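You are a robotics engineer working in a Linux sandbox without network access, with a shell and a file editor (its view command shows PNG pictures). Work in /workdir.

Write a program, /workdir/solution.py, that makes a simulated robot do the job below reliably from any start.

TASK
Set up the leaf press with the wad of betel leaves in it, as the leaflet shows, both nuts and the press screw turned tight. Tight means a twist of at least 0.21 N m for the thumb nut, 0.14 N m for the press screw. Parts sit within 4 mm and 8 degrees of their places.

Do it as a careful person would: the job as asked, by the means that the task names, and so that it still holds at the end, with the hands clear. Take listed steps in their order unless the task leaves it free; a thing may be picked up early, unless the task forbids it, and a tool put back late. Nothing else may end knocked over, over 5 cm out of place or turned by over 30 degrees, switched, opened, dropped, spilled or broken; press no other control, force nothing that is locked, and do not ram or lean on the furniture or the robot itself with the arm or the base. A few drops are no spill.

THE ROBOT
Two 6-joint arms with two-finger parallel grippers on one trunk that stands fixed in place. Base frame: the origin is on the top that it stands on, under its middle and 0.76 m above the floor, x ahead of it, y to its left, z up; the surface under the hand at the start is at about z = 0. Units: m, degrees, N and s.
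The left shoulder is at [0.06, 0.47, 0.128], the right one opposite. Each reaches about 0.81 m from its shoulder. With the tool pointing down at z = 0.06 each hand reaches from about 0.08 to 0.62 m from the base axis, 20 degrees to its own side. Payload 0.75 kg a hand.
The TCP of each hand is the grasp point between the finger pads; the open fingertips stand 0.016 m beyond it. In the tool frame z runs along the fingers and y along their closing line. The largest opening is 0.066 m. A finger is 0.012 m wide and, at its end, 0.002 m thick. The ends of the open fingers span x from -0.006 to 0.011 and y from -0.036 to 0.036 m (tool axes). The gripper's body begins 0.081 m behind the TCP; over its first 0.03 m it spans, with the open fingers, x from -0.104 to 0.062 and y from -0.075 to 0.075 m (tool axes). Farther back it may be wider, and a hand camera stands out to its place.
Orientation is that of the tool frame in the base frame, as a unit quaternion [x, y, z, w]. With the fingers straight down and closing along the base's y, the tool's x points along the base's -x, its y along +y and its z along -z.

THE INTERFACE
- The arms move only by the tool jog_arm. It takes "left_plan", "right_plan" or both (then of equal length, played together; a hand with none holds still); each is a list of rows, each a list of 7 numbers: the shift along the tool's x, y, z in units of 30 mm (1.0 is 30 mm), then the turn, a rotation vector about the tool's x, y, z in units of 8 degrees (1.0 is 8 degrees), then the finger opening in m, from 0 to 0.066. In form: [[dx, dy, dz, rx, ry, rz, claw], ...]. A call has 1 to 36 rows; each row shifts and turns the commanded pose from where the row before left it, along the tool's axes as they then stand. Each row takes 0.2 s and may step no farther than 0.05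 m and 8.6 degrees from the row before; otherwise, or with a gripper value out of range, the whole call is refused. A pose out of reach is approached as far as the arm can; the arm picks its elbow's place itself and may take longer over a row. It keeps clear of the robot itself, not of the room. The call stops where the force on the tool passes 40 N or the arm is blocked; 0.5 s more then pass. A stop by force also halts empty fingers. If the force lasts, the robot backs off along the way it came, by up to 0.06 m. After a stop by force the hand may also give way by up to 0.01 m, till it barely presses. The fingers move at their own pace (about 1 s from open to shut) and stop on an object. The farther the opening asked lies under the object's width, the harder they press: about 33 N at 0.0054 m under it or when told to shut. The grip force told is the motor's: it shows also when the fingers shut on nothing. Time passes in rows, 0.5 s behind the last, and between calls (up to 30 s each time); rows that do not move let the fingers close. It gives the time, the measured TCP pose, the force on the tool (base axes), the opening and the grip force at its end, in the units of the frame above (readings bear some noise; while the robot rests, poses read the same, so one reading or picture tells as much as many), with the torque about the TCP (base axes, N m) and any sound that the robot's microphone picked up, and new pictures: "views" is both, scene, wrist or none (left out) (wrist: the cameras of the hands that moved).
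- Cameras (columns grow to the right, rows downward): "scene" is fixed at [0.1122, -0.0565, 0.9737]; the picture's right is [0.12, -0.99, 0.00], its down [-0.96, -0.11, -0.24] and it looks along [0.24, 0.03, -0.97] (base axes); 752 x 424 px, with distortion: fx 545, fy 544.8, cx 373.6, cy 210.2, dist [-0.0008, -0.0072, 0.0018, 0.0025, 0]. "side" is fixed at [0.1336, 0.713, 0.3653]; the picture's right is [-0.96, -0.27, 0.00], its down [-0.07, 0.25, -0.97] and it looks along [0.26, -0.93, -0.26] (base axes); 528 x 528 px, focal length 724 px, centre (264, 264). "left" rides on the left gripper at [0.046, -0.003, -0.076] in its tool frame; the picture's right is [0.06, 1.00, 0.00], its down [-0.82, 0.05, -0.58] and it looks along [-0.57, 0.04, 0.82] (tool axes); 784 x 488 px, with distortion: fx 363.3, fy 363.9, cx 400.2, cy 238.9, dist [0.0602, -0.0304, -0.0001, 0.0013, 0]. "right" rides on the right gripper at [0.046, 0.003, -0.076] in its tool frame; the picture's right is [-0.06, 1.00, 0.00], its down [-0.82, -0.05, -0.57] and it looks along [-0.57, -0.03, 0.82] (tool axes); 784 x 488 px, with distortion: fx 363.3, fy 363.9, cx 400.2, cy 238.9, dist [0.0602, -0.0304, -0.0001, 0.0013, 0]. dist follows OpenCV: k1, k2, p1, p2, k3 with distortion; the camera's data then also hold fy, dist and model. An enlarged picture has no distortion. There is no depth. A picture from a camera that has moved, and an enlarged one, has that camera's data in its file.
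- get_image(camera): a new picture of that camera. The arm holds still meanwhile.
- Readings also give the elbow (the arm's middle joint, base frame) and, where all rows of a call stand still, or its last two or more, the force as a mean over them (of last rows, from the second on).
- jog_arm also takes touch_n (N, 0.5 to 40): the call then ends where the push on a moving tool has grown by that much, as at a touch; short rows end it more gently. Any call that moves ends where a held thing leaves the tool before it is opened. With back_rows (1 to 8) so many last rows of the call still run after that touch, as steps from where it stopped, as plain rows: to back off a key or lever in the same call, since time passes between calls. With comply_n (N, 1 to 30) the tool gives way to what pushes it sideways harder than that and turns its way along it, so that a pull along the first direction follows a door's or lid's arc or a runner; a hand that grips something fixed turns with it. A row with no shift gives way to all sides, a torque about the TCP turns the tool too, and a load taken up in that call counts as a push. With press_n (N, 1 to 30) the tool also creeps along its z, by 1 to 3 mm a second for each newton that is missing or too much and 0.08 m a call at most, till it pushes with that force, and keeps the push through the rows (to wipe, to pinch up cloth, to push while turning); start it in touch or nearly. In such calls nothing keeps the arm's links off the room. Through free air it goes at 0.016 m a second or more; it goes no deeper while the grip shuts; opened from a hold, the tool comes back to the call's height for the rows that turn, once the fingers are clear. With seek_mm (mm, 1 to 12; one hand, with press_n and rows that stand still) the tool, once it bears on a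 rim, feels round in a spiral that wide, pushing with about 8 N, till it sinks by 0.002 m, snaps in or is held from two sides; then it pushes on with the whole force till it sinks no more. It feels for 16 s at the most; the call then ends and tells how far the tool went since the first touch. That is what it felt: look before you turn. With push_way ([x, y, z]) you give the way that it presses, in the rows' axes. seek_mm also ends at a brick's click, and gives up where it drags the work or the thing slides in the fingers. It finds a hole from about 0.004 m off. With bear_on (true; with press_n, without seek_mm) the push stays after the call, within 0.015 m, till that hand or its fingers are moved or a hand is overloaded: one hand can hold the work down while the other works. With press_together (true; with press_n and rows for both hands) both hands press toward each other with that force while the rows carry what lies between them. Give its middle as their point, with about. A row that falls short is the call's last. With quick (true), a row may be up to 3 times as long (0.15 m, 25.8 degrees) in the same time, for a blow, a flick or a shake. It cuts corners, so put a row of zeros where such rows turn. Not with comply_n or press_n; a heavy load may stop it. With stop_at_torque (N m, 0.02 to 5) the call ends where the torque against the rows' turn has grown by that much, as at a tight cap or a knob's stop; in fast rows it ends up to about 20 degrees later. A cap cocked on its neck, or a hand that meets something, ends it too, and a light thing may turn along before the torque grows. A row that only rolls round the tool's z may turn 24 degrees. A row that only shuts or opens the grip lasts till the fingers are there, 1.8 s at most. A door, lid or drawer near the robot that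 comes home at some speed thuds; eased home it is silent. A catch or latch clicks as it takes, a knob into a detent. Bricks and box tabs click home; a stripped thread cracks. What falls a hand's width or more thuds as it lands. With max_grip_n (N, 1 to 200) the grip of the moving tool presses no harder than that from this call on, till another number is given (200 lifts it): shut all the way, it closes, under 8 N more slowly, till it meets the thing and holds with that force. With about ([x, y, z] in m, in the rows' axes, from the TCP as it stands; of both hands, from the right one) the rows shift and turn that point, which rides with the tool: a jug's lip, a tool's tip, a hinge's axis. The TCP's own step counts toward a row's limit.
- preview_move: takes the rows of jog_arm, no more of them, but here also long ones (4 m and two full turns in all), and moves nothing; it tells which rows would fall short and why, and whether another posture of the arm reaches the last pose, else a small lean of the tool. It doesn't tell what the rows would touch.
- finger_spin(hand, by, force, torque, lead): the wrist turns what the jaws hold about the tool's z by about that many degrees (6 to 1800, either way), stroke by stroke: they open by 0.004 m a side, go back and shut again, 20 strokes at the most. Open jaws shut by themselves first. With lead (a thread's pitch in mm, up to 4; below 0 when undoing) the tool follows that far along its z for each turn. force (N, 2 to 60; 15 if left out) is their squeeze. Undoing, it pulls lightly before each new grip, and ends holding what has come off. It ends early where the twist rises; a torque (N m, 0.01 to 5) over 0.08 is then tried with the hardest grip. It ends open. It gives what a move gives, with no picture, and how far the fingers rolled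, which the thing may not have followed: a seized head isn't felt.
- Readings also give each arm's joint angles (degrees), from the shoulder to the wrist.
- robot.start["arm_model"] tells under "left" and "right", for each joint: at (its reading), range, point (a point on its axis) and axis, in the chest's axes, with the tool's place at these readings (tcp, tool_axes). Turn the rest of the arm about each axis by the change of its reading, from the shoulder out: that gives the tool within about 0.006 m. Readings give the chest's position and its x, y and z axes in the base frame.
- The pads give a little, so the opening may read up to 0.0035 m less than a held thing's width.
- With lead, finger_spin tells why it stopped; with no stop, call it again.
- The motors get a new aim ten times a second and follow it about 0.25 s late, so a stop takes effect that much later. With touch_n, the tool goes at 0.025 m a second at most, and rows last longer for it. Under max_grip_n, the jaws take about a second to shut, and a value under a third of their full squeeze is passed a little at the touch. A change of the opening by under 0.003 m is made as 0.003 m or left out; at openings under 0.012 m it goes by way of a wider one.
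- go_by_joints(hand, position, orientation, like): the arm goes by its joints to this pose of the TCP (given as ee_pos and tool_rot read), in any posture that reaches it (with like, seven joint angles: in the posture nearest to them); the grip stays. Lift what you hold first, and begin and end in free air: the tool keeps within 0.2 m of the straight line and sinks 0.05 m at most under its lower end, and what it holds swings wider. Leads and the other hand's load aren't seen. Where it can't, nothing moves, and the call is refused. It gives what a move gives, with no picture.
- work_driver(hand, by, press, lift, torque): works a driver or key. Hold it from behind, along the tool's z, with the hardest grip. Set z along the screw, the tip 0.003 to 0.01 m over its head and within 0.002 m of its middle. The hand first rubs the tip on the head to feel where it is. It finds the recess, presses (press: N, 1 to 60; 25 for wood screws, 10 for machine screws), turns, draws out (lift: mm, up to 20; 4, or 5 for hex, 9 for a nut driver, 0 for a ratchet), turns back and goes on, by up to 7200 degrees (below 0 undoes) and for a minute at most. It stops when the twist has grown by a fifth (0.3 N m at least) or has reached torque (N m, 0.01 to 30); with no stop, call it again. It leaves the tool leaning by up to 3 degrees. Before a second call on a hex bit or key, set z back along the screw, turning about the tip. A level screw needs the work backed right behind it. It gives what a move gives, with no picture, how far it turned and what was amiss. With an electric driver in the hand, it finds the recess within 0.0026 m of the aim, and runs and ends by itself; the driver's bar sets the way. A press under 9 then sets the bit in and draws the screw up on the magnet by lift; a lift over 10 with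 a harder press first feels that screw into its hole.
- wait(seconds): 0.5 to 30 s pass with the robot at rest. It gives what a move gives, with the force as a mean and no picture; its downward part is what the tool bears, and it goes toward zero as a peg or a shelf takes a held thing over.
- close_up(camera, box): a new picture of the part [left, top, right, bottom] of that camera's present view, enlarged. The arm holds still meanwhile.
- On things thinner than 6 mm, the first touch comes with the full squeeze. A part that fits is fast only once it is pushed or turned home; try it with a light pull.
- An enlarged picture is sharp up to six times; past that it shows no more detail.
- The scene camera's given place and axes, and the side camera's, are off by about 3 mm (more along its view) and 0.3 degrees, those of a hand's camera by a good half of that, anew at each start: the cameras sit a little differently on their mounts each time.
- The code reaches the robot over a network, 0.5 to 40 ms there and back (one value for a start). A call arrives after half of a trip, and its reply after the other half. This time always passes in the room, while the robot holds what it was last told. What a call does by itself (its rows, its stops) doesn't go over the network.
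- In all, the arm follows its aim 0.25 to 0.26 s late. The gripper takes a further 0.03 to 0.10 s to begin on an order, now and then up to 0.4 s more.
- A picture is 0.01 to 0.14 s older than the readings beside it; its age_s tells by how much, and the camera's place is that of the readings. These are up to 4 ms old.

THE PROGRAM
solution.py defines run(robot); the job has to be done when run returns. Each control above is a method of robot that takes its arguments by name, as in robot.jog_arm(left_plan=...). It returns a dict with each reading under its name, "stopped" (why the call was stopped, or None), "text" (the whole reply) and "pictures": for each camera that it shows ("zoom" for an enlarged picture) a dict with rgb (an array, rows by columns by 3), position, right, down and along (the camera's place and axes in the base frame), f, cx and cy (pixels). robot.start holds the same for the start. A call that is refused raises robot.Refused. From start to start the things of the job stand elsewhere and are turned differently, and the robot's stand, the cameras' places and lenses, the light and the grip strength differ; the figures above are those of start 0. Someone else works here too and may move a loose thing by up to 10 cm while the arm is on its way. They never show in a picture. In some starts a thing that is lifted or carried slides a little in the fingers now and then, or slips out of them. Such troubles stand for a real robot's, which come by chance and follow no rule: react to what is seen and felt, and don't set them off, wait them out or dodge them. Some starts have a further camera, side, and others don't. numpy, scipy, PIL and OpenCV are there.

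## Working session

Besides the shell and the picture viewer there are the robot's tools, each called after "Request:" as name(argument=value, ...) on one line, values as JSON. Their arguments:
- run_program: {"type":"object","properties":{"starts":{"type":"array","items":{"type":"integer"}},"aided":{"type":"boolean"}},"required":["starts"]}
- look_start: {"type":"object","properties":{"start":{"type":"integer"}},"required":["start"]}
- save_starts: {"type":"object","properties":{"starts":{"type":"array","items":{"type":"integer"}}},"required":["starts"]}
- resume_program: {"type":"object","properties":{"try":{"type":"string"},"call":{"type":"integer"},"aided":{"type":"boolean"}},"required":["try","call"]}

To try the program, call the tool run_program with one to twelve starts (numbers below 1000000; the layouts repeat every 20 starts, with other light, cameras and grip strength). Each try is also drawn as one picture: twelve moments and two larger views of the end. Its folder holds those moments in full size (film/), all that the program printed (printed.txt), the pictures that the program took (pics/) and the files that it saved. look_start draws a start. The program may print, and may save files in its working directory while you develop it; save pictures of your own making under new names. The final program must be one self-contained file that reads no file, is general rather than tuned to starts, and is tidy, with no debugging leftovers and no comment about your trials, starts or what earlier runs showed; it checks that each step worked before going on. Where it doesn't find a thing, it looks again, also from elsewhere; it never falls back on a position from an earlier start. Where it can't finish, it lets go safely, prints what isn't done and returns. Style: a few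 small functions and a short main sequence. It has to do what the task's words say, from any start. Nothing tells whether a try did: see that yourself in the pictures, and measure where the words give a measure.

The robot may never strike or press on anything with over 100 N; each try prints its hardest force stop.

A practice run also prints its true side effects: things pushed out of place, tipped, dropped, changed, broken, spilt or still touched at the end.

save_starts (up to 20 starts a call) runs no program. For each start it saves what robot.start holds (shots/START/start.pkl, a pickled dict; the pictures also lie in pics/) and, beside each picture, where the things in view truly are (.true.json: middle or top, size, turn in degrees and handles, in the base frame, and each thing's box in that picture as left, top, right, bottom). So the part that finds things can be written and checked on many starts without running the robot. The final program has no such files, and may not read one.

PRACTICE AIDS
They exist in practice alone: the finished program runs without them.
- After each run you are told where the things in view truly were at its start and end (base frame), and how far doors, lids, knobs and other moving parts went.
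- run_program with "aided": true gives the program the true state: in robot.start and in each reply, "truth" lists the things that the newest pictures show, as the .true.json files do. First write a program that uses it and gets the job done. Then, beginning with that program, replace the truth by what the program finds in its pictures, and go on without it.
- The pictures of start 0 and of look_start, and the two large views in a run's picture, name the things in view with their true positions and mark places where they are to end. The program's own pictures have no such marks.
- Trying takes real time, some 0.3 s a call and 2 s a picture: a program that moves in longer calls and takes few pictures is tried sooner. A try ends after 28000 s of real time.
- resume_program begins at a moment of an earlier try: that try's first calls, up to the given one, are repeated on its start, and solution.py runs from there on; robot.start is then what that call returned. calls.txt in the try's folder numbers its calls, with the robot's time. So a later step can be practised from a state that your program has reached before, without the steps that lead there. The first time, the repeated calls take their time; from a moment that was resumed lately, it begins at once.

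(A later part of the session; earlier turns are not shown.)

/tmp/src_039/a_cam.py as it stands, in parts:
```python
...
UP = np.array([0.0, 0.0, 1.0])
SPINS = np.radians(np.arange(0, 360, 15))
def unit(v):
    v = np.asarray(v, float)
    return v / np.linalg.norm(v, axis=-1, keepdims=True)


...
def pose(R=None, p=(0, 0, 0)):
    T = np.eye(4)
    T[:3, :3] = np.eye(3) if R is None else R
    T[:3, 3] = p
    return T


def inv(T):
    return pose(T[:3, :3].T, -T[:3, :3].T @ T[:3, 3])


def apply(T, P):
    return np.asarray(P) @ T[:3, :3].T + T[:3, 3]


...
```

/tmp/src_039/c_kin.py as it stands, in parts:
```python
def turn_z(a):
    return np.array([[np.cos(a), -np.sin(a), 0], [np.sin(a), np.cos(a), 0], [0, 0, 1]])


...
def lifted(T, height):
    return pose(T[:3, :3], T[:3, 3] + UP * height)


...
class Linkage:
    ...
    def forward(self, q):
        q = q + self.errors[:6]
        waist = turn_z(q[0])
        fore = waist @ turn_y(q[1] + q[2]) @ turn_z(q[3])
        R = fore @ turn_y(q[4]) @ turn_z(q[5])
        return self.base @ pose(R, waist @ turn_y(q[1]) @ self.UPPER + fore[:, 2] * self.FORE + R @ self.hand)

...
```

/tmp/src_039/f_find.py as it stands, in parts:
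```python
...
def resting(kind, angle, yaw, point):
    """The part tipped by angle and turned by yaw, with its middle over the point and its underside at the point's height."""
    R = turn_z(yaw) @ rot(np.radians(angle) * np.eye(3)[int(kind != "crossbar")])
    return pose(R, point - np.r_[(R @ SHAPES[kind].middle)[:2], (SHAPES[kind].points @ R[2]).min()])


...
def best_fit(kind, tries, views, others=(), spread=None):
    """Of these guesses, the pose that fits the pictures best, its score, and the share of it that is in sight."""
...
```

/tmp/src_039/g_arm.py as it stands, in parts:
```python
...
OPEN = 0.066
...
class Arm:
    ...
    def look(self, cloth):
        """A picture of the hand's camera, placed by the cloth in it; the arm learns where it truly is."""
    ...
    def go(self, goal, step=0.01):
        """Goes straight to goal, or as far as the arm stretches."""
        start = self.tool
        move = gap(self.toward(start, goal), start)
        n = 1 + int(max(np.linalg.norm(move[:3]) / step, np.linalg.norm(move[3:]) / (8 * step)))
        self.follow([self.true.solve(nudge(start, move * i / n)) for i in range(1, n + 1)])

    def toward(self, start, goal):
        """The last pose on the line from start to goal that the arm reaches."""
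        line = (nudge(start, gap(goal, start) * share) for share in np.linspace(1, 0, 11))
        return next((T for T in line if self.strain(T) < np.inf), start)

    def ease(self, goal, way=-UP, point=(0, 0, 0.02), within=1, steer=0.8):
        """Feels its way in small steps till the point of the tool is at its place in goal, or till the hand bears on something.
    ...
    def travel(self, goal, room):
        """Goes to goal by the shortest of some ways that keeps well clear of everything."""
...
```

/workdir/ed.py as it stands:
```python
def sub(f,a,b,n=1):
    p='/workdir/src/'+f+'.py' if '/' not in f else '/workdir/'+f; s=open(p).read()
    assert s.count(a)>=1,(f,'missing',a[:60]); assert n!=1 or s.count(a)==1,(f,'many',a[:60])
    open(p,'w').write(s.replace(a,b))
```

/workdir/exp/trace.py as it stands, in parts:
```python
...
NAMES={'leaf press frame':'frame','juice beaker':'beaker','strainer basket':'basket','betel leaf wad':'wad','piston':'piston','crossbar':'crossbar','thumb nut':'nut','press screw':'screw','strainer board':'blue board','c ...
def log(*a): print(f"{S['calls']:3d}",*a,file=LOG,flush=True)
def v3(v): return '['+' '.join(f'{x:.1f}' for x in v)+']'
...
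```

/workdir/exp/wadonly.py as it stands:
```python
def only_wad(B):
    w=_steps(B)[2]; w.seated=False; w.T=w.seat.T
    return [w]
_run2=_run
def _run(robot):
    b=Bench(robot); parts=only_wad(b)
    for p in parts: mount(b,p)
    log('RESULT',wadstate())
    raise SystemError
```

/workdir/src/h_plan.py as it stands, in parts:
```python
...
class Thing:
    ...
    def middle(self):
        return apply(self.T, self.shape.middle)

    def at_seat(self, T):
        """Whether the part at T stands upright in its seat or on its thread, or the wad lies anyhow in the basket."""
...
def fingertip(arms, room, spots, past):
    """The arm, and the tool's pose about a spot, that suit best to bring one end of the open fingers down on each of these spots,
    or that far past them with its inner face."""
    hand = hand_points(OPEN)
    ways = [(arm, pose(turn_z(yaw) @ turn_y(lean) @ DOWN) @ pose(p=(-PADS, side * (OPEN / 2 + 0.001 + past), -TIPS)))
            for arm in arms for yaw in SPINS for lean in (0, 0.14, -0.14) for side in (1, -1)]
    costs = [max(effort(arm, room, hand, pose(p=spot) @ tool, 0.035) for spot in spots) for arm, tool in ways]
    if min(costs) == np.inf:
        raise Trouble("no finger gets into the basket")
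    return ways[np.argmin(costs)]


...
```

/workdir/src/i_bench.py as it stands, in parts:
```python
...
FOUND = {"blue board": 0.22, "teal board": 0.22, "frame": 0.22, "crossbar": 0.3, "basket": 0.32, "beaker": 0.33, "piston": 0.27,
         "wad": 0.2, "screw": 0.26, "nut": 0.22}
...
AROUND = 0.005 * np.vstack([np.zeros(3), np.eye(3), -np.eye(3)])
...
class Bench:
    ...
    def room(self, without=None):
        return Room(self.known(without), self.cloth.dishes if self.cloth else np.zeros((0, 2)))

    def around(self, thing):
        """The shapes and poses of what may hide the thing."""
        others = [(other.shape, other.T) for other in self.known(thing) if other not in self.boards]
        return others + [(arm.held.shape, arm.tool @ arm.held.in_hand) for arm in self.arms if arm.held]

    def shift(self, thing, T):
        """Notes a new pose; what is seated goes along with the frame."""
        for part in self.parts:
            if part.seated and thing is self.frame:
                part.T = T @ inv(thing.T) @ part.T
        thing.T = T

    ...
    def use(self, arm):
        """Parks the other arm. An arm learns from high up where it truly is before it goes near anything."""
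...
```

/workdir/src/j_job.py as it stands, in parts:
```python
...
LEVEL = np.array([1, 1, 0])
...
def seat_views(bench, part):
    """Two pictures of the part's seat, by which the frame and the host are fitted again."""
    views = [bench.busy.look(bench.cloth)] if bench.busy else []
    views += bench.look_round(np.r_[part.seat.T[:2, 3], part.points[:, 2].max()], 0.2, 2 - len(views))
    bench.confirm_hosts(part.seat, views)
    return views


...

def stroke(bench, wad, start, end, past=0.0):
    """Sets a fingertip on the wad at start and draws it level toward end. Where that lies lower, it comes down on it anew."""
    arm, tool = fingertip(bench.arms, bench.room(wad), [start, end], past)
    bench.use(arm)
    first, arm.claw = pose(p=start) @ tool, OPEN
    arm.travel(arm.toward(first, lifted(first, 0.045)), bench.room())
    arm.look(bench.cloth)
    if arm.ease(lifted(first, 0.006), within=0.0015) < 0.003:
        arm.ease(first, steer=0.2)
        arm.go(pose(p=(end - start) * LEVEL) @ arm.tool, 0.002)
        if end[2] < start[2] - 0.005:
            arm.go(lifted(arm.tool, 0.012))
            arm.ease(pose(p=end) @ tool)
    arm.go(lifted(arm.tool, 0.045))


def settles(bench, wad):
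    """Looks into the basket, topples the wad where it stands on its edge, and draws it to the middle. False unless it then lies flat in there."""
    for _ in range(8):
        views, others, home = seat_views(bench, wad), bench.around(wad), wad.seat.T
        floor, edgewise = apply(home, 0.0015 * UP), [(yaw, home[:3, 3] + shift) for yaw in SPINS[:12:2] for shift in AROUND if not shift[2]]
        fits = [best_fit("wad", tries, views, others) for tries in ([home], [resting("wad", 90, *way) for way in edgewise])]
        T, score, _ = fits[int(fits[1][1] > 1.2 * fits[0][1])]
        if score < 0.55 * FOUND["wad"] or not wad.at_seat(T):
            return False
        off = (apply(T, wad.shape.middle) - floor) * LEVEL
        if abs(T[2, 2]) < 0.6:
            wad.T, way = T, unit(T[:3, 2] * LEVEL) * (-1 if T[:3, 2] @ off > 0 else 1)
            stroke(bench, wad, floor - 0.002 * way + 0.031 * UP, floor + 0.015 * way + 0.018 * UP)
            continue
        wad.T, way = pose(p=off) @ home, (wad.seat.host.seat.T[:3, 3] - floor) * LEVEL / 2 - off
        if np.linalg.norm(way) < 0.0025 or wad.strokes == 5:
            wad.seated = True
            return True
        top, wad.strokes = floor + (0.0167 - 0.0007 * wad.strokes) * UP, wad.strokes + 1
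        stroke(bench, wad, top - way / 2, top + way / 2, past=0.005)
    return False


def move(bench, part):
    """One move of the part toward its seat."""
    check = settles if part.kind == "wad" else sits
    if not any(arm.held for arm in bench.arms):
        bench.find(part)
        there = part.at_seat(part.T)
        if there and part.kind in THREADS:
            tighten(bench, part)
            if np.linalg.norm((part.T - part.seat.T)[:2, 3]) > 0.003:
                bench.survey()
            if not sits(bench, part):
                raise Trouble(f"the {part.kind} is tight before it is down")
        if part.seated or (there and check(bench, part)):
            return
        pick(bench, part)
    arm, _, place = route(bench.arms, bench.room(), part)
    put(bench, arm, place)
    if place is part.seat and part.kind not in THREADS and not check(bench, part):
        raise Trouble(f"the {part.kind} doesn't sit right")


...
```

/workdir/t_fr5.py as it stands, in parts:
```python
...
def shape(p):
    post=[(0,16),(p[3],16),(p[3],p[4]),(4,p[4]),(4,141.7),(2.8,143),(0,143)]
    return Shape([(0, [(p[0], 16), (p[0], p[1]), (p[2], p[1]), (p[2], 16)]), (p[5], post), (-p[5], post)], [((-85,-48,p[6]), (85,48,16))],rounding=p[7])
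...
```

```bash
cd /workdir && SKIP="fit place\|survey" W=220 ./lg 045_start91 132 330 | head -110
```

```text
132 === MOUNT wad t 0 cpu 0s
133   travel l look_at [352.6 58.2 138.0] tilt 17 miss [-0.8 0.7 0.5][-0.1 0.2 -0.1]
134   look l look_at learnt [-0.2 -0.3 -0.3][-0.0 0.0 0.0] | wad [349, 40, 60] y20 t82
135   travel l look_at [341.2 -2.8 138.0] tilt 17 miss [-0.2 0.5 1.8][-0.5 0.2 0.1]
136   look l look_at learnt [1.1 0.5 -0.1][0.1 -0.4 -0.0] | wad [349, 40, 60] y20 t82
136    fit confirm nut 0.61/1.00 [0.4 -3.7 1.7][-7.9 -2.4 0.3] 1
136  inspect wad 0.18 0.13 0.06 0.05 best [345.2 30.3 43.8] t0 y92 lost: []
137   look l seat_views learnt [0.6 -0.3 0.4][-0.1 -0.1 0.1] | wad [349, 40, 60] y20 t82
138   travel l look_at [339.9 -11.8 169.6] tilt 17 miss [-0.1 -0.3 1.4][-0.7 0.2 0.3]
139   look l look_at learnt [-0.8 0.0 -0.5][0.1 0.1 -0.1] | wad [349, 40, 60] y20 t82
139    fit settles wad 0.18/1.00 [-1.8 3.2 2.0][-0.0 0.0 0.1] 1
139    fit settles wad 0.19/0.93 [9.9 -2.4 -2.7][0.0 -0.0 107.1] 30
140   travel l stroke [328.8 65.0 121.0] tilt 0 miss [-1.4 -2.7 2.5][-0.5 0.1 -0.1]
141   look l stroke learnt [0.0 -0.2 0.1][0.0 -0.1 0.0] | wad [349, 40, 60] y20 t82
146   ease left 10.0 [-1.4 2.1 -10.0][0.7 0.1 -0.1] 31.9/0.7/2 26.9/0.7/3 20.8/1.1/4 15.1/1.7/3 10.0/2.5/8
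147  STROKE [-1.0 5.0 -3.0] t82 asked [1.6 -3.8 0.0] F [-0.7 0.1 -3.7]
148   look l seat_views learnt [0.1 -0.0 0.2][-0.0 -0.0 -0.0] | wad [349, 40, 59] y19 t90
149   travel l look_at [339.5 -11.8 166.7] tilt 17 miss [-0.6 0.4 -0.6][-0.1 0.3 0.1]
150   look l look_at learnt [-0.4 0.1 -0.1][0.0 0.1 -0.1] | wad [349, 40, 59] y19 t90
150    fit settles wad 0.12/1.00 [1.0 3.4 2.5][-0.0 0.0 0.1] 1
150    fit settles wad 0.17/0.96 [-0.8 3.3 1.0][0.0 -0.0 -13.1] 30
151   travel l stroke [378.6 27.6 135.6] tilt 8 miss [-0.4 1.2 -0.6][-0.4 0.2 -0.0]
152   look l stroke learnt [0.1 -0.5 0.1][-0.2 0.0 0.0] | wad [349, 40, 59] y19 t90
159   ease left 0.5 [0.6 0.1 -0.5][0.0 0.2 -0.1] 28.3/0.7/2 24.5/0.5/1 17.1/0.7/3 12.3/1.6/1 7.5/0.4/3 2.1/2.3/2 0.5/0.6/3
165   ease left 1.7 [0.1 2.4 -1.7][0.5 0.2 -0.3] 3.3/1.0/3 2.3/0.9/4 2.1/1.1/5 2.0/1.2/5 1.8/1.5/6 1.7/2.4/8
172   ease left -1.9 [-0.1 -1.8 1.9][-0.4 -0.4 -0.2] 16.4/0.7/2 9.4/1.4/4 3.6/1.3/2 1.0/0.2/3 -1.9/1.8/1
173  STROKE [-1.0 5.0 -4.0] t90 asked [16.6 -3.8 -13.0] F [-0.2 0.8 -3.2]
174   look l seat_views learnt [0.1 0.2 0.3][-0.1 0.0 0.1] | wad [345, 38, 59] y31 t90
175   travel l look_at [361.4 96.5 164.4] tilt 0 miss [-0.2 -0.9 1.2][-0.4 0.2 0.2]
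176   look l look_at learnt [-0.2 -0.1 -0.2][-0.0 0.1 -0.1] | wad [345, 38, 59] y31 t90
176    fit confirm basket 0.53/0.82 [-2.7 -1.1 -0.1][-0.0 -0.0 -0.1] 1
176    fit settles wad 0.19/0.62 [-5.9 -2.5 -1.2][0.0 -0.0 -0.0] 1
176    fit settles wad 0.30/0.61 [9.4 -4.3 2.1][0.0 -0.0 119.5] 30
177   travel l use [250.0 470.0 270.0] tilt 0 miss [4.8 1.1 0.7][0.7 0.2 -0.3]
178   travel r look_at [229.2 -136.2 250.4] tilt 0 miss [-0.1 1.3 -0.8][-0.2 0.1 0.3]
179   look r look_at learnt [-11.3 -7.2 5.2][3.1 2.8 0.1] | wad [345, 38, 59] y31 t90
180   travel r stroke [369.1 6.6 99.3] tilt 0 miss [0.1 -1.3 -0.7][0.1 -0.1 0.1]
181   look r stroke learnt [2.3 -1.3 -8.2][-0.9 0.6 0.1] | wad [346, 40, 58] y32 t90
187   ease left -0.2 [0.2 -1.0 0.2][-0.2 0.0 0.1] -2.5/2.9/-1 6.0/0.4/1 2.3/1.1/2 1.7/0.6/1 6.4/0.7/-2 -0.2/1.0/3
188   ease left -2.4 [0.3 0.8 2.4][0.5 -0.1 0.2] -2.4/0.8/2
194   ease left -1.0 [-1.2 1.3 1.0][0.2 0.0 0.2] 14.8/2.4/2 10.7/0.7/2 5.4/1.7/1 -1.0/1.8/1
195  STROKE [-3.0 5.0 -4.0] t90 asked [8.4 -14.8 -13.0] F [-3.3 -5.2 -2.1]
196   look r seat_views NOT learnt [0.0 0.0 0.0][0.0 0.0 0.0] | wad [346, 38, 59] y30 t90
197   travel r look_at [293.0 -16.0 160.5] tilt 0 miss [-0.2 -1.3 -7.1][-0.4 0.2 0.1]
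198   look r look_at learnt [-1.4 -0.8 5.0][0.8 -0.4 -0.1] | wad [346, 38, 59] y30 t90
198    fit settles wad 0.12/0.52 [-1.0 4.4 -0.8][0.0 0.0 0.0] 1
198    fit settles wad 0.15/0.66 [14.7 -2.3 -0.5][-0.0 0.0 122.3] 30
199   travel r stroke [360.2 -1.1 135.5] tilt 8 miss [-1.2 -1.0 -0.6][-0.1 0.1 0.4]
200   look r stroke learnt [-0.2 -0.5 -0.2][0.1 -0.0 -0.1] | wad [346, 38, 59] y30 t90
207   ease left -2.3 [1.2 0.4 2.3][0.3 -0.1 -0.2] 33.6/0.7/2 25.3/1.6/3 19.3/0.5/1 13.3/0.5/3 8.0/0.2/1 2.5/0.7/4 -2.3/1.3/0
211   ease left 2.3 [1.3 -0.6 -2.3][-0.5 0.1 -0.2] 3.6/1.3/2 3.1/1.4/2 2.6/1.5/4 2.3/1.4/7
214   ease left 20.1 [-0.3 -1.7 -20.1][-0.4 0.4 -0.1] 20.1/1.7/4
215  STROKE [-2.0 4.0 -4.0] t90 asked [9.1 -14.4 -13.0] F [-1.9 -2.5 -4.2]
216   look r seat_views learnt [0.1 0.1 0.2][0.1 -0.1 -0.1] | wad [346, 38, 59] y30 t90
217   travel r look_at [283.4 -1.7 157.9] tilt 0 miss [-0.4 -2.6 -1.3][0.1 -0.2 0.2]
218   look r look_at learnt [-1.0 0.0 0.2][0.0 -0.1 0.2] | wad [346, 38, 59] y30 t90
218    fit settles wad 0.11/0.64 [-2.2 4.3 -0.2][0.0 0.0 0.0] 1
218    fit settles wad 0.24/0.72 [11.4 -3.7 1.8][0.0 -0.0 119.9] 30
219   travel r use [250.0 -470.0 270.0] tilt 0 miss [5.2 -1.1 1.9][-0.9 0.1 -0.1]
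220   travel l stroke [366.9 4.1 135.6] tilt 8 miss [-0.9 2.3 0.8][-0.0 0.3 -0.0]
221   look l stroke learnt [-0.2 0.0 -0.9][0.1 0.1 0.1] | wad [346, 38, 59] y30 t90
227   ease left 0.5 [-0.2 -0.4 -0.5][0.2 0.1 -0.4] 25.5/1.4/2 19.5/0.9/1 15.9/0.8/2 8.8/1.0/2 5.2/0.4/3 0.5/0.5/4
232   ease left 1.5 [-1.7 -0.0 -1.5][0.1 0.4 -0.3] 3.0/1.6/0 2.0/1.6/2 1.9/1.6/3 1.6/1.6/3 1.5/1.7/7
237   ease left 0.9 [-0.0 -1.8 -0.9][-0.3 0.0 0.0] 11.4/0.5/0 6.3/0.2/1 0.9/1.8/0
238  STROKE [-2.0 4.0 -4.0] t90 asked [8.5 -14.7 -13.0] F [-4.5 7.1 -1.0]
239   look l seat_views NOT learnt [0.0 0.0 0.0][0.0 0.0 0.0] | wad [346, 37, 59] y33 t90
240   travel l look_at [391.5 79.0 165.2] tilt 0 miss [0.7 1.1 3.8][-0.4 -0.3 -0.1]
241   look l look_at learnt [0.1 0.1 1.1][-0.1 -0.0 -0.1] | wad [346, 37, 59] y33 t90
241    fit settles wad 0.10/0.65 [-4.3 -1.3 0.5][-0.0 0.0 -0.0] 1
241    fit settles wad 0.16/0.78 [-5.3 0.7 1.2][0.0 -0.0 29.3] 30
242   travel l stroke [367.4 49.9 135.5] tilt 8 miss [-1.7 -0.4 -0.0][-0.3 0.3 -0.2]
243   look l stroke learnt [1.1 -0.3 -0.2][0.0 -0.2 -0.1] | wad [346, 37, 59] y33 t90
251   ease left 0.4 [0.0 -0.1 -0.4][-0.1 -0.1 -0.3] 30.9/0.7/2 23.1/0.3/3 17.3/1.2/0 12.6/1.3/3 7.3/0.2/3 2.3/0.7/2 1.4/0.7/4 0.4/0.1/2
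255   ease left 1.2 [-0.1 1.2 -1.2][0.4 0.2 -0.2] 3.5/0.3/4 3.0/0.8/5 2.4/1.1/8 1.2/1.2/11
262   ease left 0.1 [0.5 -0.5 -0.1][-0.1 -0.0 -0.3] 14.1/1.3/1 9.3/1.3/1 4.6/0.9/3 1.4/0.8/5 0.1/0.7/2
263  STROKE [-2.0 4.0 -4.0] t90 asked [14.8 8.3 -13.0] F [0.1 0.4 -4.6]
264   look l seat_views learnt [0.2 0.3 -0.2][0.0 -0.0 0.1] | wad [345, 31, 59] y47 t90
265   travel l look_at [292.6 74.5 164.5] tilt 0 miss [1.1 -1.6 5.1][-0.6 -0.0 0.2]
266   look l look_at learnt [-0.6 -0.1 0.1][0.0 0.0 -0.0] | wad [345, 31, 59] y47 t90
266    fit confirm basket 0.47/0.91 [0.3 -2.3 -0.1][0.0 -0.0 -0.1] 1
266    fit settles wad 0.16/0.57 [0.4 -4.3 2.1][0.0 0.0 0.1] 1
266    fit settles wad 0.22/0.69 [11.9 -7.2 2.0][0.0 -0.0 134.0] 30
267   travel l use [250.0 470.0 270.0] tilt 0 miss [4.1 0.1 1.4][0.9 0.5 0.2]
268   travel r stroke [360.8 -2.5 135.6] tilt 8 miss [1.7 -1.2 -0.8][0.4 -0.1 -0.0]
269   look r stroke learnt [0.4 -0.4 -0.8][-0.1 0.1 -0.1] | wad [345, 31, 59] y47 t90
276   ease left -1.7 [-0.2 0.8 1.7][0.4 -0.2 0.1] 27.9/0.4/3 22.7/0.6/2 17.9/0.5/2 11.4/0.3/3 6.9/0.5/3 1.7/0.8/1 -1.7/0.9/-0
277   ease left 3.9 [-1.5 -1.4 -3.9][-0.2 0.1 0.2] 3.9/2.1/6
285   ease left 0.9 [-0.1 0.2 -0.9][0.1 -0.1 0.1] 22.9/2.6/1 18.1/1.2/3 10.5/0.5/2 7.6/0.9/2 1.8/1.2/4 0.9/0.2/3
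286  STROKE [-3.0 -1.0 -4.0] t90 asked [11.8 -12.2 -13.0] F [-1.6 -0.6 -4.6]
287   look r seat_views learnt [0.5 0.3 0.2][-0.0 -0.1 -0.0] | wad [345, 32, 59] y41 t90
288   travel r look_at [284.3 -2.9 160.4] tilt 0 miss [-0.4 -1.1 -0.7][-0.0 0.0 0.2]
289   look r look_at learnt [-0.9 0.1 0.2][-0.0 0.0 0.1] | wad [345, 32, 59] y41 t90
289    fit settles wad 0.14/0.67 [0.3 6.1 -0.5][-0.0 -0.0 0.0] 1
289    fit settles wad 0.23/0.60 [11.8 -6.1 2.1][0.0 -0.0 131.2] 30
290   travel r stroke [360.1 -2.8 135.5] tilt 8 miss [-1.0 -0.2 -0.4][0.0 0.1 0.4]
291   look r stroke learnt [0.7 -0.5 -0.3][-0.1 -0.0 -0.1] | wad [345, 32, 59] y41 t90
299   ease left -1.6 [0.9 -0.4 1.6][-0.2 0.0 -0.2] 28.5/1.4/2 22.2/0.7/3 16.1/0.5/2 15.2/1.6/2 6.4/1.1/1 2.2/0.9/2 4.6/1.1/-2 -1.6/1.0/2
303   ease left 2.0 [0.5 -1.3 -2.0][-0.3 0.1 -0.1] 3.8/1.2/4 3.0/1.3/4 2.5/1.6/4 2.0/1.4/5
310   ease left -1.3 [-0.2 1.7 1.3][0.5 0.0 -0.1] 16.4/1.2/3 10.6/0.2/3 5.0/0.3/3 1.5/0.1/2 -1.3/1.7/3
311  STROKE [-3.0 0.0 -4.0] t90 asked [11.2 -12.8 -13.0] F [-1.2 -0.2 -4.3]
311  SETTLES False seen [-2.9 0.5 17.7] true [-3.0 0.0 -4.0] t90
311 PRINT Trying again: no way to bring the wad to its place.
313   fingers back_off 76 -> 65.9 0.0 [0.0 0.2 0.1][-0.0 0.0 0.0]
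315   travel r use [250.0 -470.0 270.0] tilt 0 miss [4.5 -1.0 0.2][-1.3 0.2 -0.2]
323   travel l look_at [338.6 78.4 140.8] tilt 0 miss [-0.8 0.1 -0.1][0.0 0.4 -0.0]
324   look l look_at learnt [-0.3 -0.1 -0.0][-0.0 0.0 0.1] | wad [345, 34, 59] y45 t90
325   travel l look_at [289.1 36.8 140.8] tilt 0 miss [-0.8 0.9 0.8][-0.2 0.4 0.0]
326   look l look_at learnt [0.4 0.2 0.2][0.0 -0.1 -0.0] | wad [345, 34, 59] y45 t90
326    fit confirm nut 0.35/0.40 [0.5 -4.6 1.3][-7.4 -2.1 -0.0] 1
326    fit confirm nut 0.53/1.00 [0.6 0.7 1.1][0.2 0.2 -0.0] 1
```

```bash
cd /workdir && cat > exp/topple2.py <<'EOF'
S['cap']=3000; S['pcap']=40
def tr(n):
    t=[t for t in S['truth'] if NAMES.get(t['name'])==n]
    return np.array(t[0]['centre'])*1000 if t else np.full(3,np.nan)
def state():
    t=[t for t in S['truth'] if 'wad' in t['name']]
    return v3(tr('wad')-tr('basket'))+(f" t{t[0].get('tilt',0):.0f} y{t[0]['yaw']:.0f}" if t else '')+' basket '+v3(tr('basket'))
def mount(bench,piston):
    wad=bench.parts[4]; S['part']=wad; home=wad.seat.T; floor=apply(home,.0015*UP)
    bench.busy.look(bench.cloth)
    for n in range(3):
        t=[t for t in S['truth'] if 'wad' in t['name']][0]
        if t.get('tilt',0)<20: break
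        way=turn_z(np.radians(t['yaw']+90))[:,0]; off=(tr('wad')-tr('basket'))*(1,1,0)/1000; way*=-np.sign(way@off)
        start,end=floor-.002*way+.031*UP,floor+.015*way+.018*UP
        arm,tool=fingertip(bench.arms,bench.room(wad),[start,end],0); bench.use(arm)
        log('DRAG',arm.side,'way',v3(way*10),'tool y',v3(tool[:3,1]*10),'z',v3(tool[:3,2]*10),'tcp',v3(tool[:3,3]*1000),state())
        first,arm.claw=pose(p=start)@tool,OPEN
        arm.travel(arm.toward(first,lifted(first,.045)),bench.room()); arm.look(bench.cloth)
        def note(t):
            arm.look(bench.cloth); tip=apply(arm.tool,inv(tool)[:3,3])-floor
            log('DRAG',t,'tip',v3([tip@way*1000,tip@np.cross(UP,way)*1000,tip[2]*1000]),'push mm',v3((arm.told.forward(arm.aim-arm.lead)-arm.read)[:3,3]*1000),'F',v3(arm.force),state())
        arm.ease(lifted(first,.006),within=.0015); note('above')
        arm.ease(first,steer=.2); note('touch')
        if n==0:
            arm.go(pose(p=(end-start)*LEVEL)@arm.tool,.002); note('drag')
        else:
            for k in range(4): arm.go(pose(p=(end-start)*LEVEL/4)@arm.tool,.002); note('drag')
        arm.go(lifted(arm.tool,.012)); note('lifted')
        arm.ease(pose(p=end)@tool); note('press')
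        arm.go(lifted(arm.tool,.045)); note('end')
    raise SystemError
EOF
./rs 034_start91 132 exp/topple2.py
```

```text
(no output)
```

Request:
resume_program(try="034_start91", call=132, aided=true)

```text
start 91: the program ran to its end; ended at 237 s after 31 calls; force stops 0; side effects: none; picture: runs/046_start91/film.png
truly, at the start (base frame, m): leaf press frame middle [0.35, 0.033, 0.072], turned -88.0 degrees; juice beaker middle [0.213, 0.254, 0.034], turned -66.0 degrees; strainer basket middle [0.33, 0.25, 0.033], turned -90.0 degrees; betel leaf wad middle [0.403, 0.227, 0.017], turned 67.0 degrees; piston middle [0.472, 0.281, 0.03], turned -90.0 degrees; crossbar middle [0.242, -0.158, 0.021], turned 78.0 degrees; thumb nut middle [0.35, -0.098, 0.015], turned -117.0 degrees; thumb nut middle [0.301, -0.101, 0.015], turned -94.0 degrees; press screw middle [0.464, -0.144, 0.029], turned -29.0 degrees; strainer board middle [0.355, 0.25, 0.004], turned -90.0 degrees; crossbar board middle [0.338, -0.134, 0.017], turned -94.0 degrees; fresh betel leaf middle [0.397, 0.416, 0.005], its own corners [[0.359, 0.455, 0.005], [0.345, 0.406, 0.006], [0.402, 0.39, 0.005], [0.416, 0.437, 0.004]], 100% lying open; steel cup of fennel seeds middle [0.38, -0.25, 0.02], turned -90.0 degrees; fresh betel leaf middle [0.321, 0.455, 0.005], its own corners [[0.297, 0.398, 0.004], [0.355, 0.404, 0.005], [0.325, 0.52, 0.004], [0.321, 0.52, 0.004]], 100% lying open; steel thali middle [0.37, 0.46, 0.012], turned -90.0 degrees; leaflet middle [0.632, 0.012, 0.133], turned -89.0 degrees
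truly, at the end (base frame, m): leaf press frame middle [0.35, 0.033, 0.072], turned -88.0 degrees; juice beaker middle [0.35, 0.034, 0.042], turned -106.0 degrees; strainer basket middle [0.35, 0.034, 0.063], turned -108.0 degrees; betel leaf wad middle [0.35, 0.03, 0.051], turned 20.0 degrees; piston middle [0.472, 0.281, 0.03], turned -90.0 degrees; crossbar middle [0.242, -0.158, 0.021], turned 78.0 degrees; thumb nut middle [0.35, -0.098, 0.015], turned -117.0 degrees; thumb nut middle [0.301, -0.101, 0.015], turned -94.0 degrees; press screw middle [0.464, -0.144, 0.029], turned -29.0 degrees; crossbar board middle [0.338, -0.134, 0.017], turned -94.0 degrees; leaflet middle [0.632, 0.012, 0.133], turned -89.0 degrees; steel cup of fennel seeds middle [0.38, -0.25, 0.02], turned -90.0 degrees; fresh betel leaf middle [0.321, 0.455, 0.005], its own corners [[0.297, 0.398, 0.004], [0.355, 0.404, 0.005], [0.325, 0.52, 0.004], [0.321, 0.52, 0.004]], 100% lying open; steel cup of rock sugar middle [0.47, -0.255, 0.02], turned -90.0 degrees; strainer board middle [0.355, 0.25, 0.004], turned -90.0 degrees; steel thali middle [0.37, 0.46, 0.012], turned -90.0 degrees
dev cap
```

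```bash
cd /workdir && grep DRAG runs/046_start91/log.txt | cut -c1-200; ls runs/046_start91/pics | head -40
```

```text
136 DRAG right way [3.4 -9.4 -0.0] tool y [-5.0 8.7 0.0] z [0.0 0.0 -10.0] tcp [19.6 -27.9 16.9] [-1.0 5.0 -3.0] t82 y20 basket [350.0 35.0 63.0]
143 DRAG above tip [0.0 -0.9 37.5] push mm [1.1 -1.1 5.4] F [3.4 6.3 2.6] [-1.0 5.0 -3.0] t82 y20 basket [350.0 35.0 63.0]
149 DRAG touch tip [0.5 2.0 31.8] push mm [-1.8 0.1 0.0] F [7.9 9.8 10.3] [-1.0 4.0 -4.0] t79 y22 basket [350.0 35.0 62.0]
151 DRAG drag tip [17.2 0.4 25.4] push mm [-0.3 0.1 6.0] F [6.9 10.3 0.0] [0.0 -3.0 -6.0] t24 y20 basket [350.0 35.0 63.0]
153 DRAG lifted tip [18.2 -0.4 39.1] push mm [0.0 1.1 5.3] F [0.4 1.4 -3.5] [0.0 -4.0 -12.0] t0 y20 basket [350.0 34.0 63.0]
161 DRAG press tip [14.2 -0.2 18.2] push mm [1.0 -2.0 0.5] F [4.7 7.7 6.5] [0.0 -4.0 -11.0] t0 y20 basket [350.0 34.0 62.0]
163 DRAG end tip [16.3 -0.2 62.5] push mm [0.0 -0.7 0.6] F [-9.2 -14.0 -3.5] [0.0 -4.0 -12.0] t0 y20 basket [350.0 34.0 63.0]
155_left.json
155_left.png
156_left.json
156_left.png
160_right.json
160_right.png
162_right.json
162_right.png
167_right.json
167_right.png
174_right.json
174_right.png
176_right.json
176_right.png
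178_right.json
178_right.png
186_right.json
186_right.png
189_right.json
189_right.png
```

```bash
cd /workdir && ./py - <<'EOF' 2>/dev/null || true
EOF
cat > e1.py <<'EOF'
from ed import sub
sub('exp/topple2.py', "    for n in range(3):\n", "    top=floor+.0167*UP; stroke(bench,wad,top+(-.0008,.0019,0),top+(.0008,-.0019,0),.005); bench.busy.look(bench.cloth)\n    for n in range(3):\n")
sub('exp/topple2.py', "fingertip(bench.arms,", "fingertip(bench.arms[:1] if n==0 else bench.arms,")
EOF
./py e1.py; ./rs 034_start91 132 exp/topple2.py
```

```text
(no output)
```

Request:
resume_program(try="034_start91", call=132, aided=true)

```text
start 91: the program ran to its end; ended at 290 s after 104 calls; force stops 0; side effects: none; picture: runs/047_start91/film.png
truly, at the start (base frame, m): leaf press frame middle [0.35, 0.033, 0.072], turned -88.0 degrees; juice beaker middle [0.213, 0.254, 0.034], turned -66.0 degrees; strainer basket middle [0.33, 0.25, 0.033], turned -90.0 degrees; betel leaf wad middle [0.403, 0.227, 0.017], turned 67.0 degrees; piston middle [0.472, 0.281, 0.03], turned -90.0 degrees; crossbar middle [0.242, -0.158, 0.021], turned 78.0 degrees; thumb nut middle [0.35, -0.098, 0.015], turned -117.0 degrees; thumb nut middle [0.301, -0.101, 0.015], turned -94.0 degrees; press screw middle [0.464, -0.144, 0.029], turned -29.0 degrees; strainer board middle [0.355, 0.25, 0.004], turned -90.0 degrees; crossbar board middle [0.338, -0.134, 0.017], turned -94.0 degrees; fresh betel leaf middle [0.397, 0.416, 0.005], its own corners [[0.359, 0.455, 0.005], [0.345, 0.406, 0.006], [0.402, 0.39, 0.005], [0.416, 0.437, 0.004]], 100% lying open; steel cup of fennel seeds middle [0.38, -0.25, 0.02], turned -90.0 degrees; fresh betel leaf middle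 [0.321, 0.455, 0.005], its own corners [[0.297, 0.398, 0.004], [0.355, 0.404, 0.005], [0.325, 0.52, 0.004], [0.321, 0.52, 0.004]], 100% lying open; steel thali middle [0.37, 0.46, 0.012], turned -90.0 degrees; leaflet middle [0.632, 0.012, 0.133], turned -89.0 degrees
truly, at the end (base frame, m): leaf press frame middle [0.35, 0.033, 0.072], turned -88.0 degrees; juice beaker middle [0.35, 0.033, 0.042], turned -106.0 degrees; strainer basket middle [0.35, 0.033, 0.063], turned -106.0 degrees; betel leaf wad middle [0.351, 0.03, 0.059], turned 19.0 degrees; piston middle [0.472, 0.281, 0.03], turned -90.0 degrees; crossbar middle [0.242, -0.158, 0.021], turned 78.0 degrees; thumb nut middle [0.35, -0.098, 0.015], turned -117.0 degrees; thumb nut middle [0.301, -0.101, 0.015], turned -94.0 degrees; press screw middle [0.464, -0.144, 0.029], turned -29.0 degrees; strainer board middle [0.355, 0.25, 0.004], turned -90.0 degrees; crossbar board middle [0.338, -0.134, 0.017], turned -94.0 degrees; side plate middle [0.31, -0.535, 0.01], turned -90.0 degrees; leaflet middle [0.632, 0.012, 0.133], turned -89.0 degrees; steel cup of cardamom pods middle [0.415, -0.335, 0.02], turned -90.0 degrees; steel cup of fennel seeds middle [0.38, -0.25, 0.02], turned -90.0 degrees; fresh betel leaf middle [0.397, 0.416, 0.005], its own corners [[0.359, 0.455, 0.005], [0.345, 0.406, 0.006], [0.402, 0.39, 0.005], [0.416, 0.437, 0.004]], 100% lying open
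dev cap
```

```bash
cd /workdir && grep "DRAG\|ease" runs/047_start91/log.txt | cut -c1-200; grep -n '"basket"' src/e_parts.py
```

```text
141   ease left 9.3 [-2.0 2.8 -9.3][1.0 0.5 0.2] 31.6/1.1/3 26.2/0.7/2 21.2/0.8/3 14.3/1.9/2 11.6/1.8/5 9.3/3.4/11
143 DRAG left way [3.6 -9.3 -0.0] tool y [-7.1 7.1 0.0] z [-1.0 -1.0 -9.9] tcp [27.8 -20.3 16.3] [-2.0 6.0 -4.0] t86 y21 basket [350.0 34.0 63.0]
152   ease left 0.8 [0.0 -0.7 -0.8][-0.1 0.2 -0.0] 25.8/0.9/2 20.1/0.4/2 13.6/2.0/0 8.9/0.5/2 4.0/0.8/3 2.6/0.6/4 0.8/0.7/3
153 DRAG above tip [-2.5 0.1 38.4] push mm [-2.2 -2.0 2.4] F [1.9 -3.1 3.0] [-2.0 6.0 -4.0] t86 y21 basket [350.0 34.0 63.0]
159   ease left 1.5 [-1.0 1.0 -1.5][0.2 0.4 -0.2] 3.3/0.7/4 2.8/0.7/2 2.3/0.7/4 2.4/0.6/5 2.2/0.8/6 1.5/1.4/8
160 DRAG touch tip [-0.5 0.4 32.2] push mm [-2.9 -0.9 -3.4] F [4.2 -4.2 7.8] [-2.0 5.0 -4.0] t84 y21 basket [350.0 34.0 62.0]
162 DRAG drag tip [17.1 0.1 30.2] push mm [-2.4 -0.9 -2.0] F [-9.5 12.2 -0.7] [1.0 -4.0 -4.0] t52 y15 basket [350.0 34.0 63.0]
164 DRAG lifted tip [17.0 0.3 39.6] push mm [-1.6 -1.8 0.4] F [-8.7 13.1 -2.5] [1.0 -4.0 -3.0] t52 y15 basket [350.0 34.0 63.0]
166   ease left 11.7 [-1.4 1.1 -11.7][0.4 0.5 -0.0] 12.5/2.5/1 11.7/1.8/6
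167 DRAG press tip [15.7 0.8 29.8] push mm [-2.4 1.0 -1.5] F [10.2 -14.3 6.1] [2.0 -3.0 -4.0] t54 y17 basket [349.0 34.0 63.0]
169 DRAG end tip [14.8 0.7 60.1] push mm [-1.2 -0.4 0.1] F [-5.4 7.9 -0.9] [1.0 -4.0 -3.0] t50 y18 basket [349.0 35.0 63.0]
169 DRAG left way [-3.1 9.5 0.0] tool y [-5.0 8.7 0.0] z [1.2 0.7 -9.9] tcp [-16.5 29.8 17.2] [1.0 -4.0 -3.0] t50 y18 basket [349.0 35.0 63.0]
178   ease left 0.9 [-0.1 -0.1 -0.9][0.0 -0.1 0.2] 33.6/1.2/4 25.4/0.8/2 21.1/0.3/3 14.3/1.1/2 8.0/0.4/3 1.7/0.5/2 0.9/0.1/3
179 DRAG above tip [-1.9 -0.2 37.6] push mm [-1.4 -1.6 1.3] F [-1.1 0.3 2.7] [1.0 -4.0 -3.0] t50 y18 basket [349.0 35.0 63.0]
182   ease left 0.0 [-1.3 -0.3 -0.0][-0.1 0.1 0.0] 3.1/0.7/3 1.1/1.2/4 0.0/1.4/4
183 DRAG touch tip [-2.2 -1.2 31.2] push mm [-2.7 -1.6 0.1] F [1.0 -1.5 3.6] [1.0 -4.0 -4.0] t49 y17 basket [350.0 33.0 63.0]
185 DRAG drag tip [2.8 -0.8 28.2] push mm [-2.0 -2.2 3.1] F [6.0 -10.8 0.5] [1.0 -4.0 -3.0] t49 y18 basket [350.0 32.0 63.0]
187 DRAG drag tip [6.8 0.5 29.3] push mm [-0.9 -1.8 1.8] F [4.2 -8.9 -0.5] [1.0 -4.0 -3.0] t49 y18 basket [350.0 32.0 63.0]
189 DRAG drag tip [11.1 0.3 28.8] push mm [-1.0 -2.0 2.5] F [5.0 -10.2 -0.3] [1.0 -4.0 -3.0] t49 y18 basket [350.0 32.0 63.0]
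191 DRAG drag tip [14.6 0.5 29.3] push mm [-1.1 -1.3 2.0] F [5.2 -9.8 -0.5] [1.0 -4.0 -3.0] t49 y18 basket [350.0 32.0 63.0]
193 DRAG lifted tip [15.7 0.2 40.8] push mm [-1.1 -2.0 2.2] F [0.2 0.4 -4.7] [1.0 -4.0 -3.0] t49 y18 basket [350.0 33.0 63.0]
198   ease left -0.2 [0.4 -0.2 0.2][0.1 -0.4 -0.1] 19.2/1.2/2 13.9/1.8/3 7.2/0.3/3 1.6/1.5/4 -0.2/0.4/2
199 DRAG press tip [15.2 0.2 17.5] push mm [-0.3 -2.1 1.5] F [-0.2 -1.1 1.6] [1.0 -4.0 -3.0] t49 y18 basket [350.0 33.0 63.0]
201 DRAG end tip [15.2 -1.1 63.0] push mm [-1.3 -1.9 1.0] F [0.4 0.2 -4.3] [1.0 -4.0 -3.0] t49 y18 basket [350.0 33.0 63.0]
201 DRAG left way [-3.1 9.5 0.0] tool y [-5.0 8.7 0.0] z [1.2 0.7 -9.9] tcp [-16.5 29.8 17.2] [1.0 -4.0 -3.0] t49 y18 basket [350.0 33.0 63.0]
211   ease left -2.4 [-0.3 -1.1 2.4][-0.6 0.1 0.4] 31.8/1.9/2 26.2/1.0/3 19.4/0.5/2 12.9/0.6/3 7.0/0.9/2 2.1/0.5/3 1.6/0.3/3 -2.4/1.1/2
212 DRAG above tip [-1.2 -0.6 34.3] push mm [-0.7 -1.3 3.4] F [1.3 -3.5 2.3] [1.0 -4.0 -3.0] t49 y18 basket [350.0 33.0 63.0]
216   ease left -0.3 [-1.1 -0.5 0.3][-0.0 0.3 0.2] 1.6/1.4/2 1.4/1.3/3 1.3/1.3/2 -0.3/1.2/2
217 DRAG touch tip [-1.7 -1.2 30.7] push mm [-1.0 -1.7 2.2] F [1.3 -2.7 2.5] [1.0 -4.0 -4.0] t48 y18 basket [350.0 33.0 63.0]
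219 DRAG drag tip [2.3 -1.0 29.2] push mm [-1.1 -1.5 3.6] F [5.8 -9.5 -0.5] [1.0 -3.0 -3.0] t48 y18 basket [350.0 32.0 63.0]
221 DRAG drag tip [6.4 -0.9 29.3] push mm [-1.1 -1.3 3.3] F [5.7 -9.8 -1.2] [1.0 -3.0 -3.0] t48 y18 basket [350.0 32.0 63.0]
223 DRAG drag tip [10.6 -1.1 30.8] push mm [-1.3 -1.5 1.8] F [5.8 -10.4 -1.5] [1.0 -3.0 -3.0] t48 y18 basket [350.0 32.0 63.0]
225 DRAG drag tip [14.5 -0.7 30.3] push mm [-1.1 -0.9 2.3] F [4.6 -9.7 -1.2] [1.0 -3.0 -3.0] t48 y18 basket [350.0 32.0 63.0]
227 DRAG lifted tip [14.8 -1.1 43.3] push mm [-1.1 -1.1 1.3] F [-0.4 0.2 -3.3] [1.0 -4.0 -3.0] t48 y18 basket [350.0 33.0 63.0]
233   ease left 0.9 [-0.8 -0.1 -0.9][0.0 0.1 -0.0] 19.0/0.8/-1 15.5/1.2/1 8.4/0.6/3 2.9/1.0/2 1.4/0.9/2 0.9/0.8/3
234 DRAG press tip [14.7 -0.8 18.7] push mm [-2.5 -2.2 -0.4] F [0.9 -0.8 2.7] [1.0 -4.0 -3.0] t48 y18 basket [350.0 33.0 63.0]
236 DRAG end tip [14.9 1.2 62.1] push mm [-0.5 -1.6 1.2] F [1.0 -0.7 -4.3] [1.0 -3.0 -4.0] t48 y19 basket [350.0 33.0 63.0]
9:    "basket": Shape([(0, [(0, 0), (22, 0), (24.3, 3), (24.3, 30), (31, 30), (31, 33), (24.3, 33), (24.3, 49), (22.1, 47), (22.1, 2), (0, 2)])]),
```

```bash
cd /workdir && cat > e1.py <<'EOF'
from ed import sub
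sub('exp/topple2.py', "        arm.ease(pose(p=end)@tool); note('press')\n", """        for u in (.004,.006,.002,.005):
            if [t for t in S['truth'] if 'wad' in t['name']][0].get('tilt',0)<20: break
            goal=pose(p=end+u*way)@tool
            arm.go(pose(p=(goal-arm.tool)[:3,3]*LEVEL)@arm.tool,.002)
            arm.ease(goal); note('press'); arm.go(lifted(arm.tool,.014)); note('lifted')
""")
sub('exp/topple2.py', "for n in range(3):", "for n in range(1):")
EOF
./py e1.py; ./rs 034_start91 132 exp/topple2.py
```

```text
(no output)
```

Request:
resume_program(try="034_start91", call=132, aided=true)

```text
start 91: the program ran to its end; ended at 239 s after 40 calls; force stops 0; side effects: press basket is still touched; picture: runs/048_start91/film.png
truly, at the start (base frame, m): leaf press frame middle [0.35, 0.033, 0.072], turned -88.0 degrees; juice beaker middle [0.213, 0.254, 0.034], turned -66.0 degrees; strainer basket middle [0.33, 0.25, 0.033], turned -90.0 degrees; betel leaf wad middle [0.403, 0.227, 0.017], turned 67.0 degrees; piston middle [0.472, 0.281, 0.03], turned -90.0 degrees; crossbar middle [0.242, -0.158, 0.021], turned 78.0 degrees; thumb nut middle [0.35, -0.098, 0.015], turned -117.0 degrees; thumb nut middle [0.301, -0.101, 0.015], turned -94.0 degrees; press screw middle [0.464, -0.144, 0.029], turned -29.0 degrees; strainer board middle [0.355, 0.25, 0.004], turned -90.0 degrees; crossbar board middle [0.338, -0.134, 0.017], turned -94.0 degrees; fresh betel leaf middle [0.397, 0.416, 0.005], its own corners [[0.359, 0.455, 0.005], [0.345, 0.406, 0.006], [0.402, 0.39, 0.005], [0.416, 0.437, 0.004]], 100% lying open; steel cup of fennel seeds middle [0.38, -0.25, 0.02], turned -90.0 degrees; fresh betel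 leaf middle [0.321, 0.455, 0.005], its own corners [[0.297, 0.398, 0.004], [0.355, 0.404, 0.005], [0.325, 0.52, 0.004], [0.321, 0.52, 0.004]], 100% lying open; steel thali middle [0.37, 0.46, 0.012], turned -90.0 degrees; leaflet middle [0.632, 0.012, 0.133], turned -89.0 degrees
truly, at the end (base frame, m): leaf press frame middle [0.35, 0.033, 0.072], turned -88.0 degrees; juice beaker middle [0.35, 0.032, 0.042], turned -105.0 degrees; strainer basket middle [0.35, 0.03, 0.063], turned -104.0 degrees; betel leaf wad middle [0.349, 0.028, 0.051], turned 24.0 degrees; piston middle [0.472, 0.281, 0.03], turned -90.0 degrees; crossbar middle [0.242, -0.158, 0.021], turned 78.0 degrees; thumb nut middle [0.35, -0.098, 0.015], turned -117.0 degrees; thumb nut middle [0.301, -0.101, 0.015], turned -94.0 degrees; press screw middle [0.464, -0.144, 0.029], turned -29.0 degrees; crossbar board middle [0.338, -0.134, 0.017], turned -94.0 degrees; leaflet middle [0.632, 0.012, 0.133], turned -89.0 degrees; steel cup of fennel seeds middle [0.38, -0.25, 0.02], turned -90.0 degrees; steel cup of rock sugar middle [0.47, -0.255, 0.02], turned -90.0 degrees; side plate middle [0.31, -0.535, 0.01], turned -90.0 degrees; strainer board middle [0.355, 0.25, 0.004], turned -90.0 degrees; steel cup of cardamom pods middle [0.415, -0.335, 0.02], turned -90.0 degrees
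dev cap
```

```bash
cd /workdir && grep "DRAG\|ease" runs/048_start91/log.txt | cut -c1-200
```

```text
141   ease left 9.9 [-1.9 1.4 -9.9][0.7 0.5 0.1] 31.9/0.8/2 27.6/1.1/3 21.3/1.0/2 14.3/0.5/3 12.0/1.3/5 9.9/2.3/9
143 DRAG left way [3.6 -9.3 -0.0] tool y [-7.1 7.1 0.0] z [-1.0 -1.0 -9.9] tcp [27.8 -20.3 16.3] [-2.0 6.0 -4.0] t84 y21 basket [350.0 34.0 63.0]
152   ease left -1.8 [1.4 -0.0 1.8][0.0 -0.4 0.1] 25.2/1.0/3 19.0/0.5/2 14.1/1.5/2 10.9/1.3/2 5.3/0.2/3 1.1/0.7/3 -1.8/1.4/1
153 DRAG above tip [-2.4 -1.1 36.1] push mm [-0.2 -1.6 5.0] F [10.5 -12.2 0.9] [-2.0 6.0 -4.0] t84 y21 basket [350.0 34.0 63.0]
158   ease left 2.8 [-0.5 1.7 -2.8][0.6 0.4 -0.1] 3.9/0.9/1 3.4/1.1/3 2.9/1.5/4 2.7/1.2/4 2.8/1.7/5
159 DRAG touch tip [-0.3 -0.2 33.2] push mm [-1.8 0.1 -4.0] F [7.2 -8.8 5.0] [-1.0 5.0 -4.0] t81 y20 basket [350.0 34.0 63.0]
161 DRAG drag tip [16.3 -0.7 31.5] push mm [-1.2 -0.5 -2.7] F [-9.7 11.7 0.6] [2.0 -3.0 -4.0] t52 y13 basket [350.0 34.0 63.0]
163 DRAG lifted tip [16.1 -0.8 39.9] push mm [-0.3 -1.1 0.7] F [-9.0 13.1 -2.5] [1.0 -4.0 -3.0] t50 y13 basket [350.0 34.0 63.0]
167   ease left 0.7 [0.1 -0.8 -0.7][-0.2 0.0 0.1] 9.6/2.0/1 3.7/0.9/1 0.7/0.8/2
168 DRAG press tip [18.0 0.5 19.0] push mm [-1.6 -0.8 6.5] F [11.3 -14.9 1.8] [-2.0 -2.0 -12.0] t0 y24 basket [350.0 31.0 63.0]
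170 DRAG lifted tip [18.7 0.8 38.0] push mm [-1.4 -0.8 0.9] F [-9.2 12.1 -2.4] [-2.0 -2.0 -12.0] t0 y24 basket [350.0 31.0 63.0]
172 DRAG end tip [20.4 1.1 45.3] push mm [-1.9 0.6 2.7] F [6.6 -6.7 5.8] [-1.0 -2.0 -12.0] t1 y24 basket [350.0 30.0 63.0]
```

```bash
cd /workdir && cat > e1.py <<'EOF'
import re
from ed import sub
s=open('src/j_job.py').read()
a,b=s.index('def stroke('),s.index('def move(')
s=s[:a]+'''def stroke(bench, wad, start, end, past=0.0):
    """Sets a fingertip on the wad at start and draws it level toward end, unless it meets the wad much higher up.
    Gives the tool's pose for the fingertip at end."""
    arm, tool = fingertip(bench.arms, bench.room(wad), [start, end], past)
    bench.use(arm)
    first, arm.claw = pose(p=start) @ tool, OPEN
    arm.travel(arm.toward(first, lifted(first, 0.045)), bench.room())
    arm.look(bench.cloth)
    if arm.ease(lifted(first, 0.006), within=0.0015) < 0.003:
        arm.ease(first, steer=0.2)
        arm.go(pose(p=(end - start) * LEVEL) @ arm.tool, 0.002)
    return pose(p=end) @ tool


def topple(bench, wad):
    """Tips the wad from its edge toward the roomier side, and pushes it down where it then leans on the basket's wall."""
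    floor, axis = wad.seat.T[:3, 3], wad.T[:3, 2]
    leans, way = abs(axis[2]) > 0.35, unit(axis * LEVEL)
    way *= -1 if (axis[2] if leans else way @ (wad.middle - floor)) > 0 else 1
    end = stroke(bench, wad, floor + (0.013 if leans else -0.002) * way + 0.0325 * UP, floor + 0.015 * way + 0.02 * UP)
    bench.busy.go(pose(p=0.003 * way + 0.012 * UP) @ bench.busy.tool)
    bench.busy.ease(pose(p=0.003 * way) @ end)


def settles(bench, wad):
    """Looks into the basket, lays the wad flat if it isn't, and draws it to the middle. False unless it then lies flat in there."""
    for _ in range(8):
        views, home = seat_views(bench, wad), wad.seat.T
        tilted = [resting("wad", tilt, yaw, home[:3, 3] + shift) for tilt in (50, 90) for yaw in SPINS[::2] for shift in AROUND if not shift[2]]
        flat, other = (best_fit("wad", tries, views, bench.around(wad)) for tries in ([home], tilted))
        T, score, _ = other if other[1] > 1.2 * flat[1] else flat
        if score < 0.55 * FOUND["wad"] or not wad.at_seat(T):
            return False
        if abs(T[2, 2]) < 0.85:
            wad.T = T
            topple(bench, wad)
        else:
            wad.T = pose(p=(apply(T, wad.shape.middle) - home[:3, 3]) * LEVEL) @ home
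            way = ((home + wad.seat.host.seat.T) / 2 - wad.T)[:3, 3] * LEVEL
            if np.linalg.norm(way) < 0.0025 or wad.strokes == 5:
                wad.seated = True
                return True
            top, wad.strokes = apply(home, (0.0182 - 0.0007 * wad.strokes) * UP), wad.strokes + 1
            stroke(bench, wad, top - way / 2, top + way / 2, past=0.005)
        bench.busy.go(lifted(bench.busy.tool, 0.045))
    return False


'''+s[b:]
open('src/j_job.py','w').write(s)
sub('h_plan', "pose(p=spot) @ tool, 0.035) for spot in spots", "pose(p=spot) @ tool, 0.05) for spot in spots")
EOF
./py e1.py; ./rs 034_start91 132 exp/wadonly.py; sed -i "s/^def _run(robot):/def _run(robot):\n    S['pcap']=3/" exp/wadonly.py;  ./rs 034_start91 132 exp/wadonly.py
```

```text
(no output)
```

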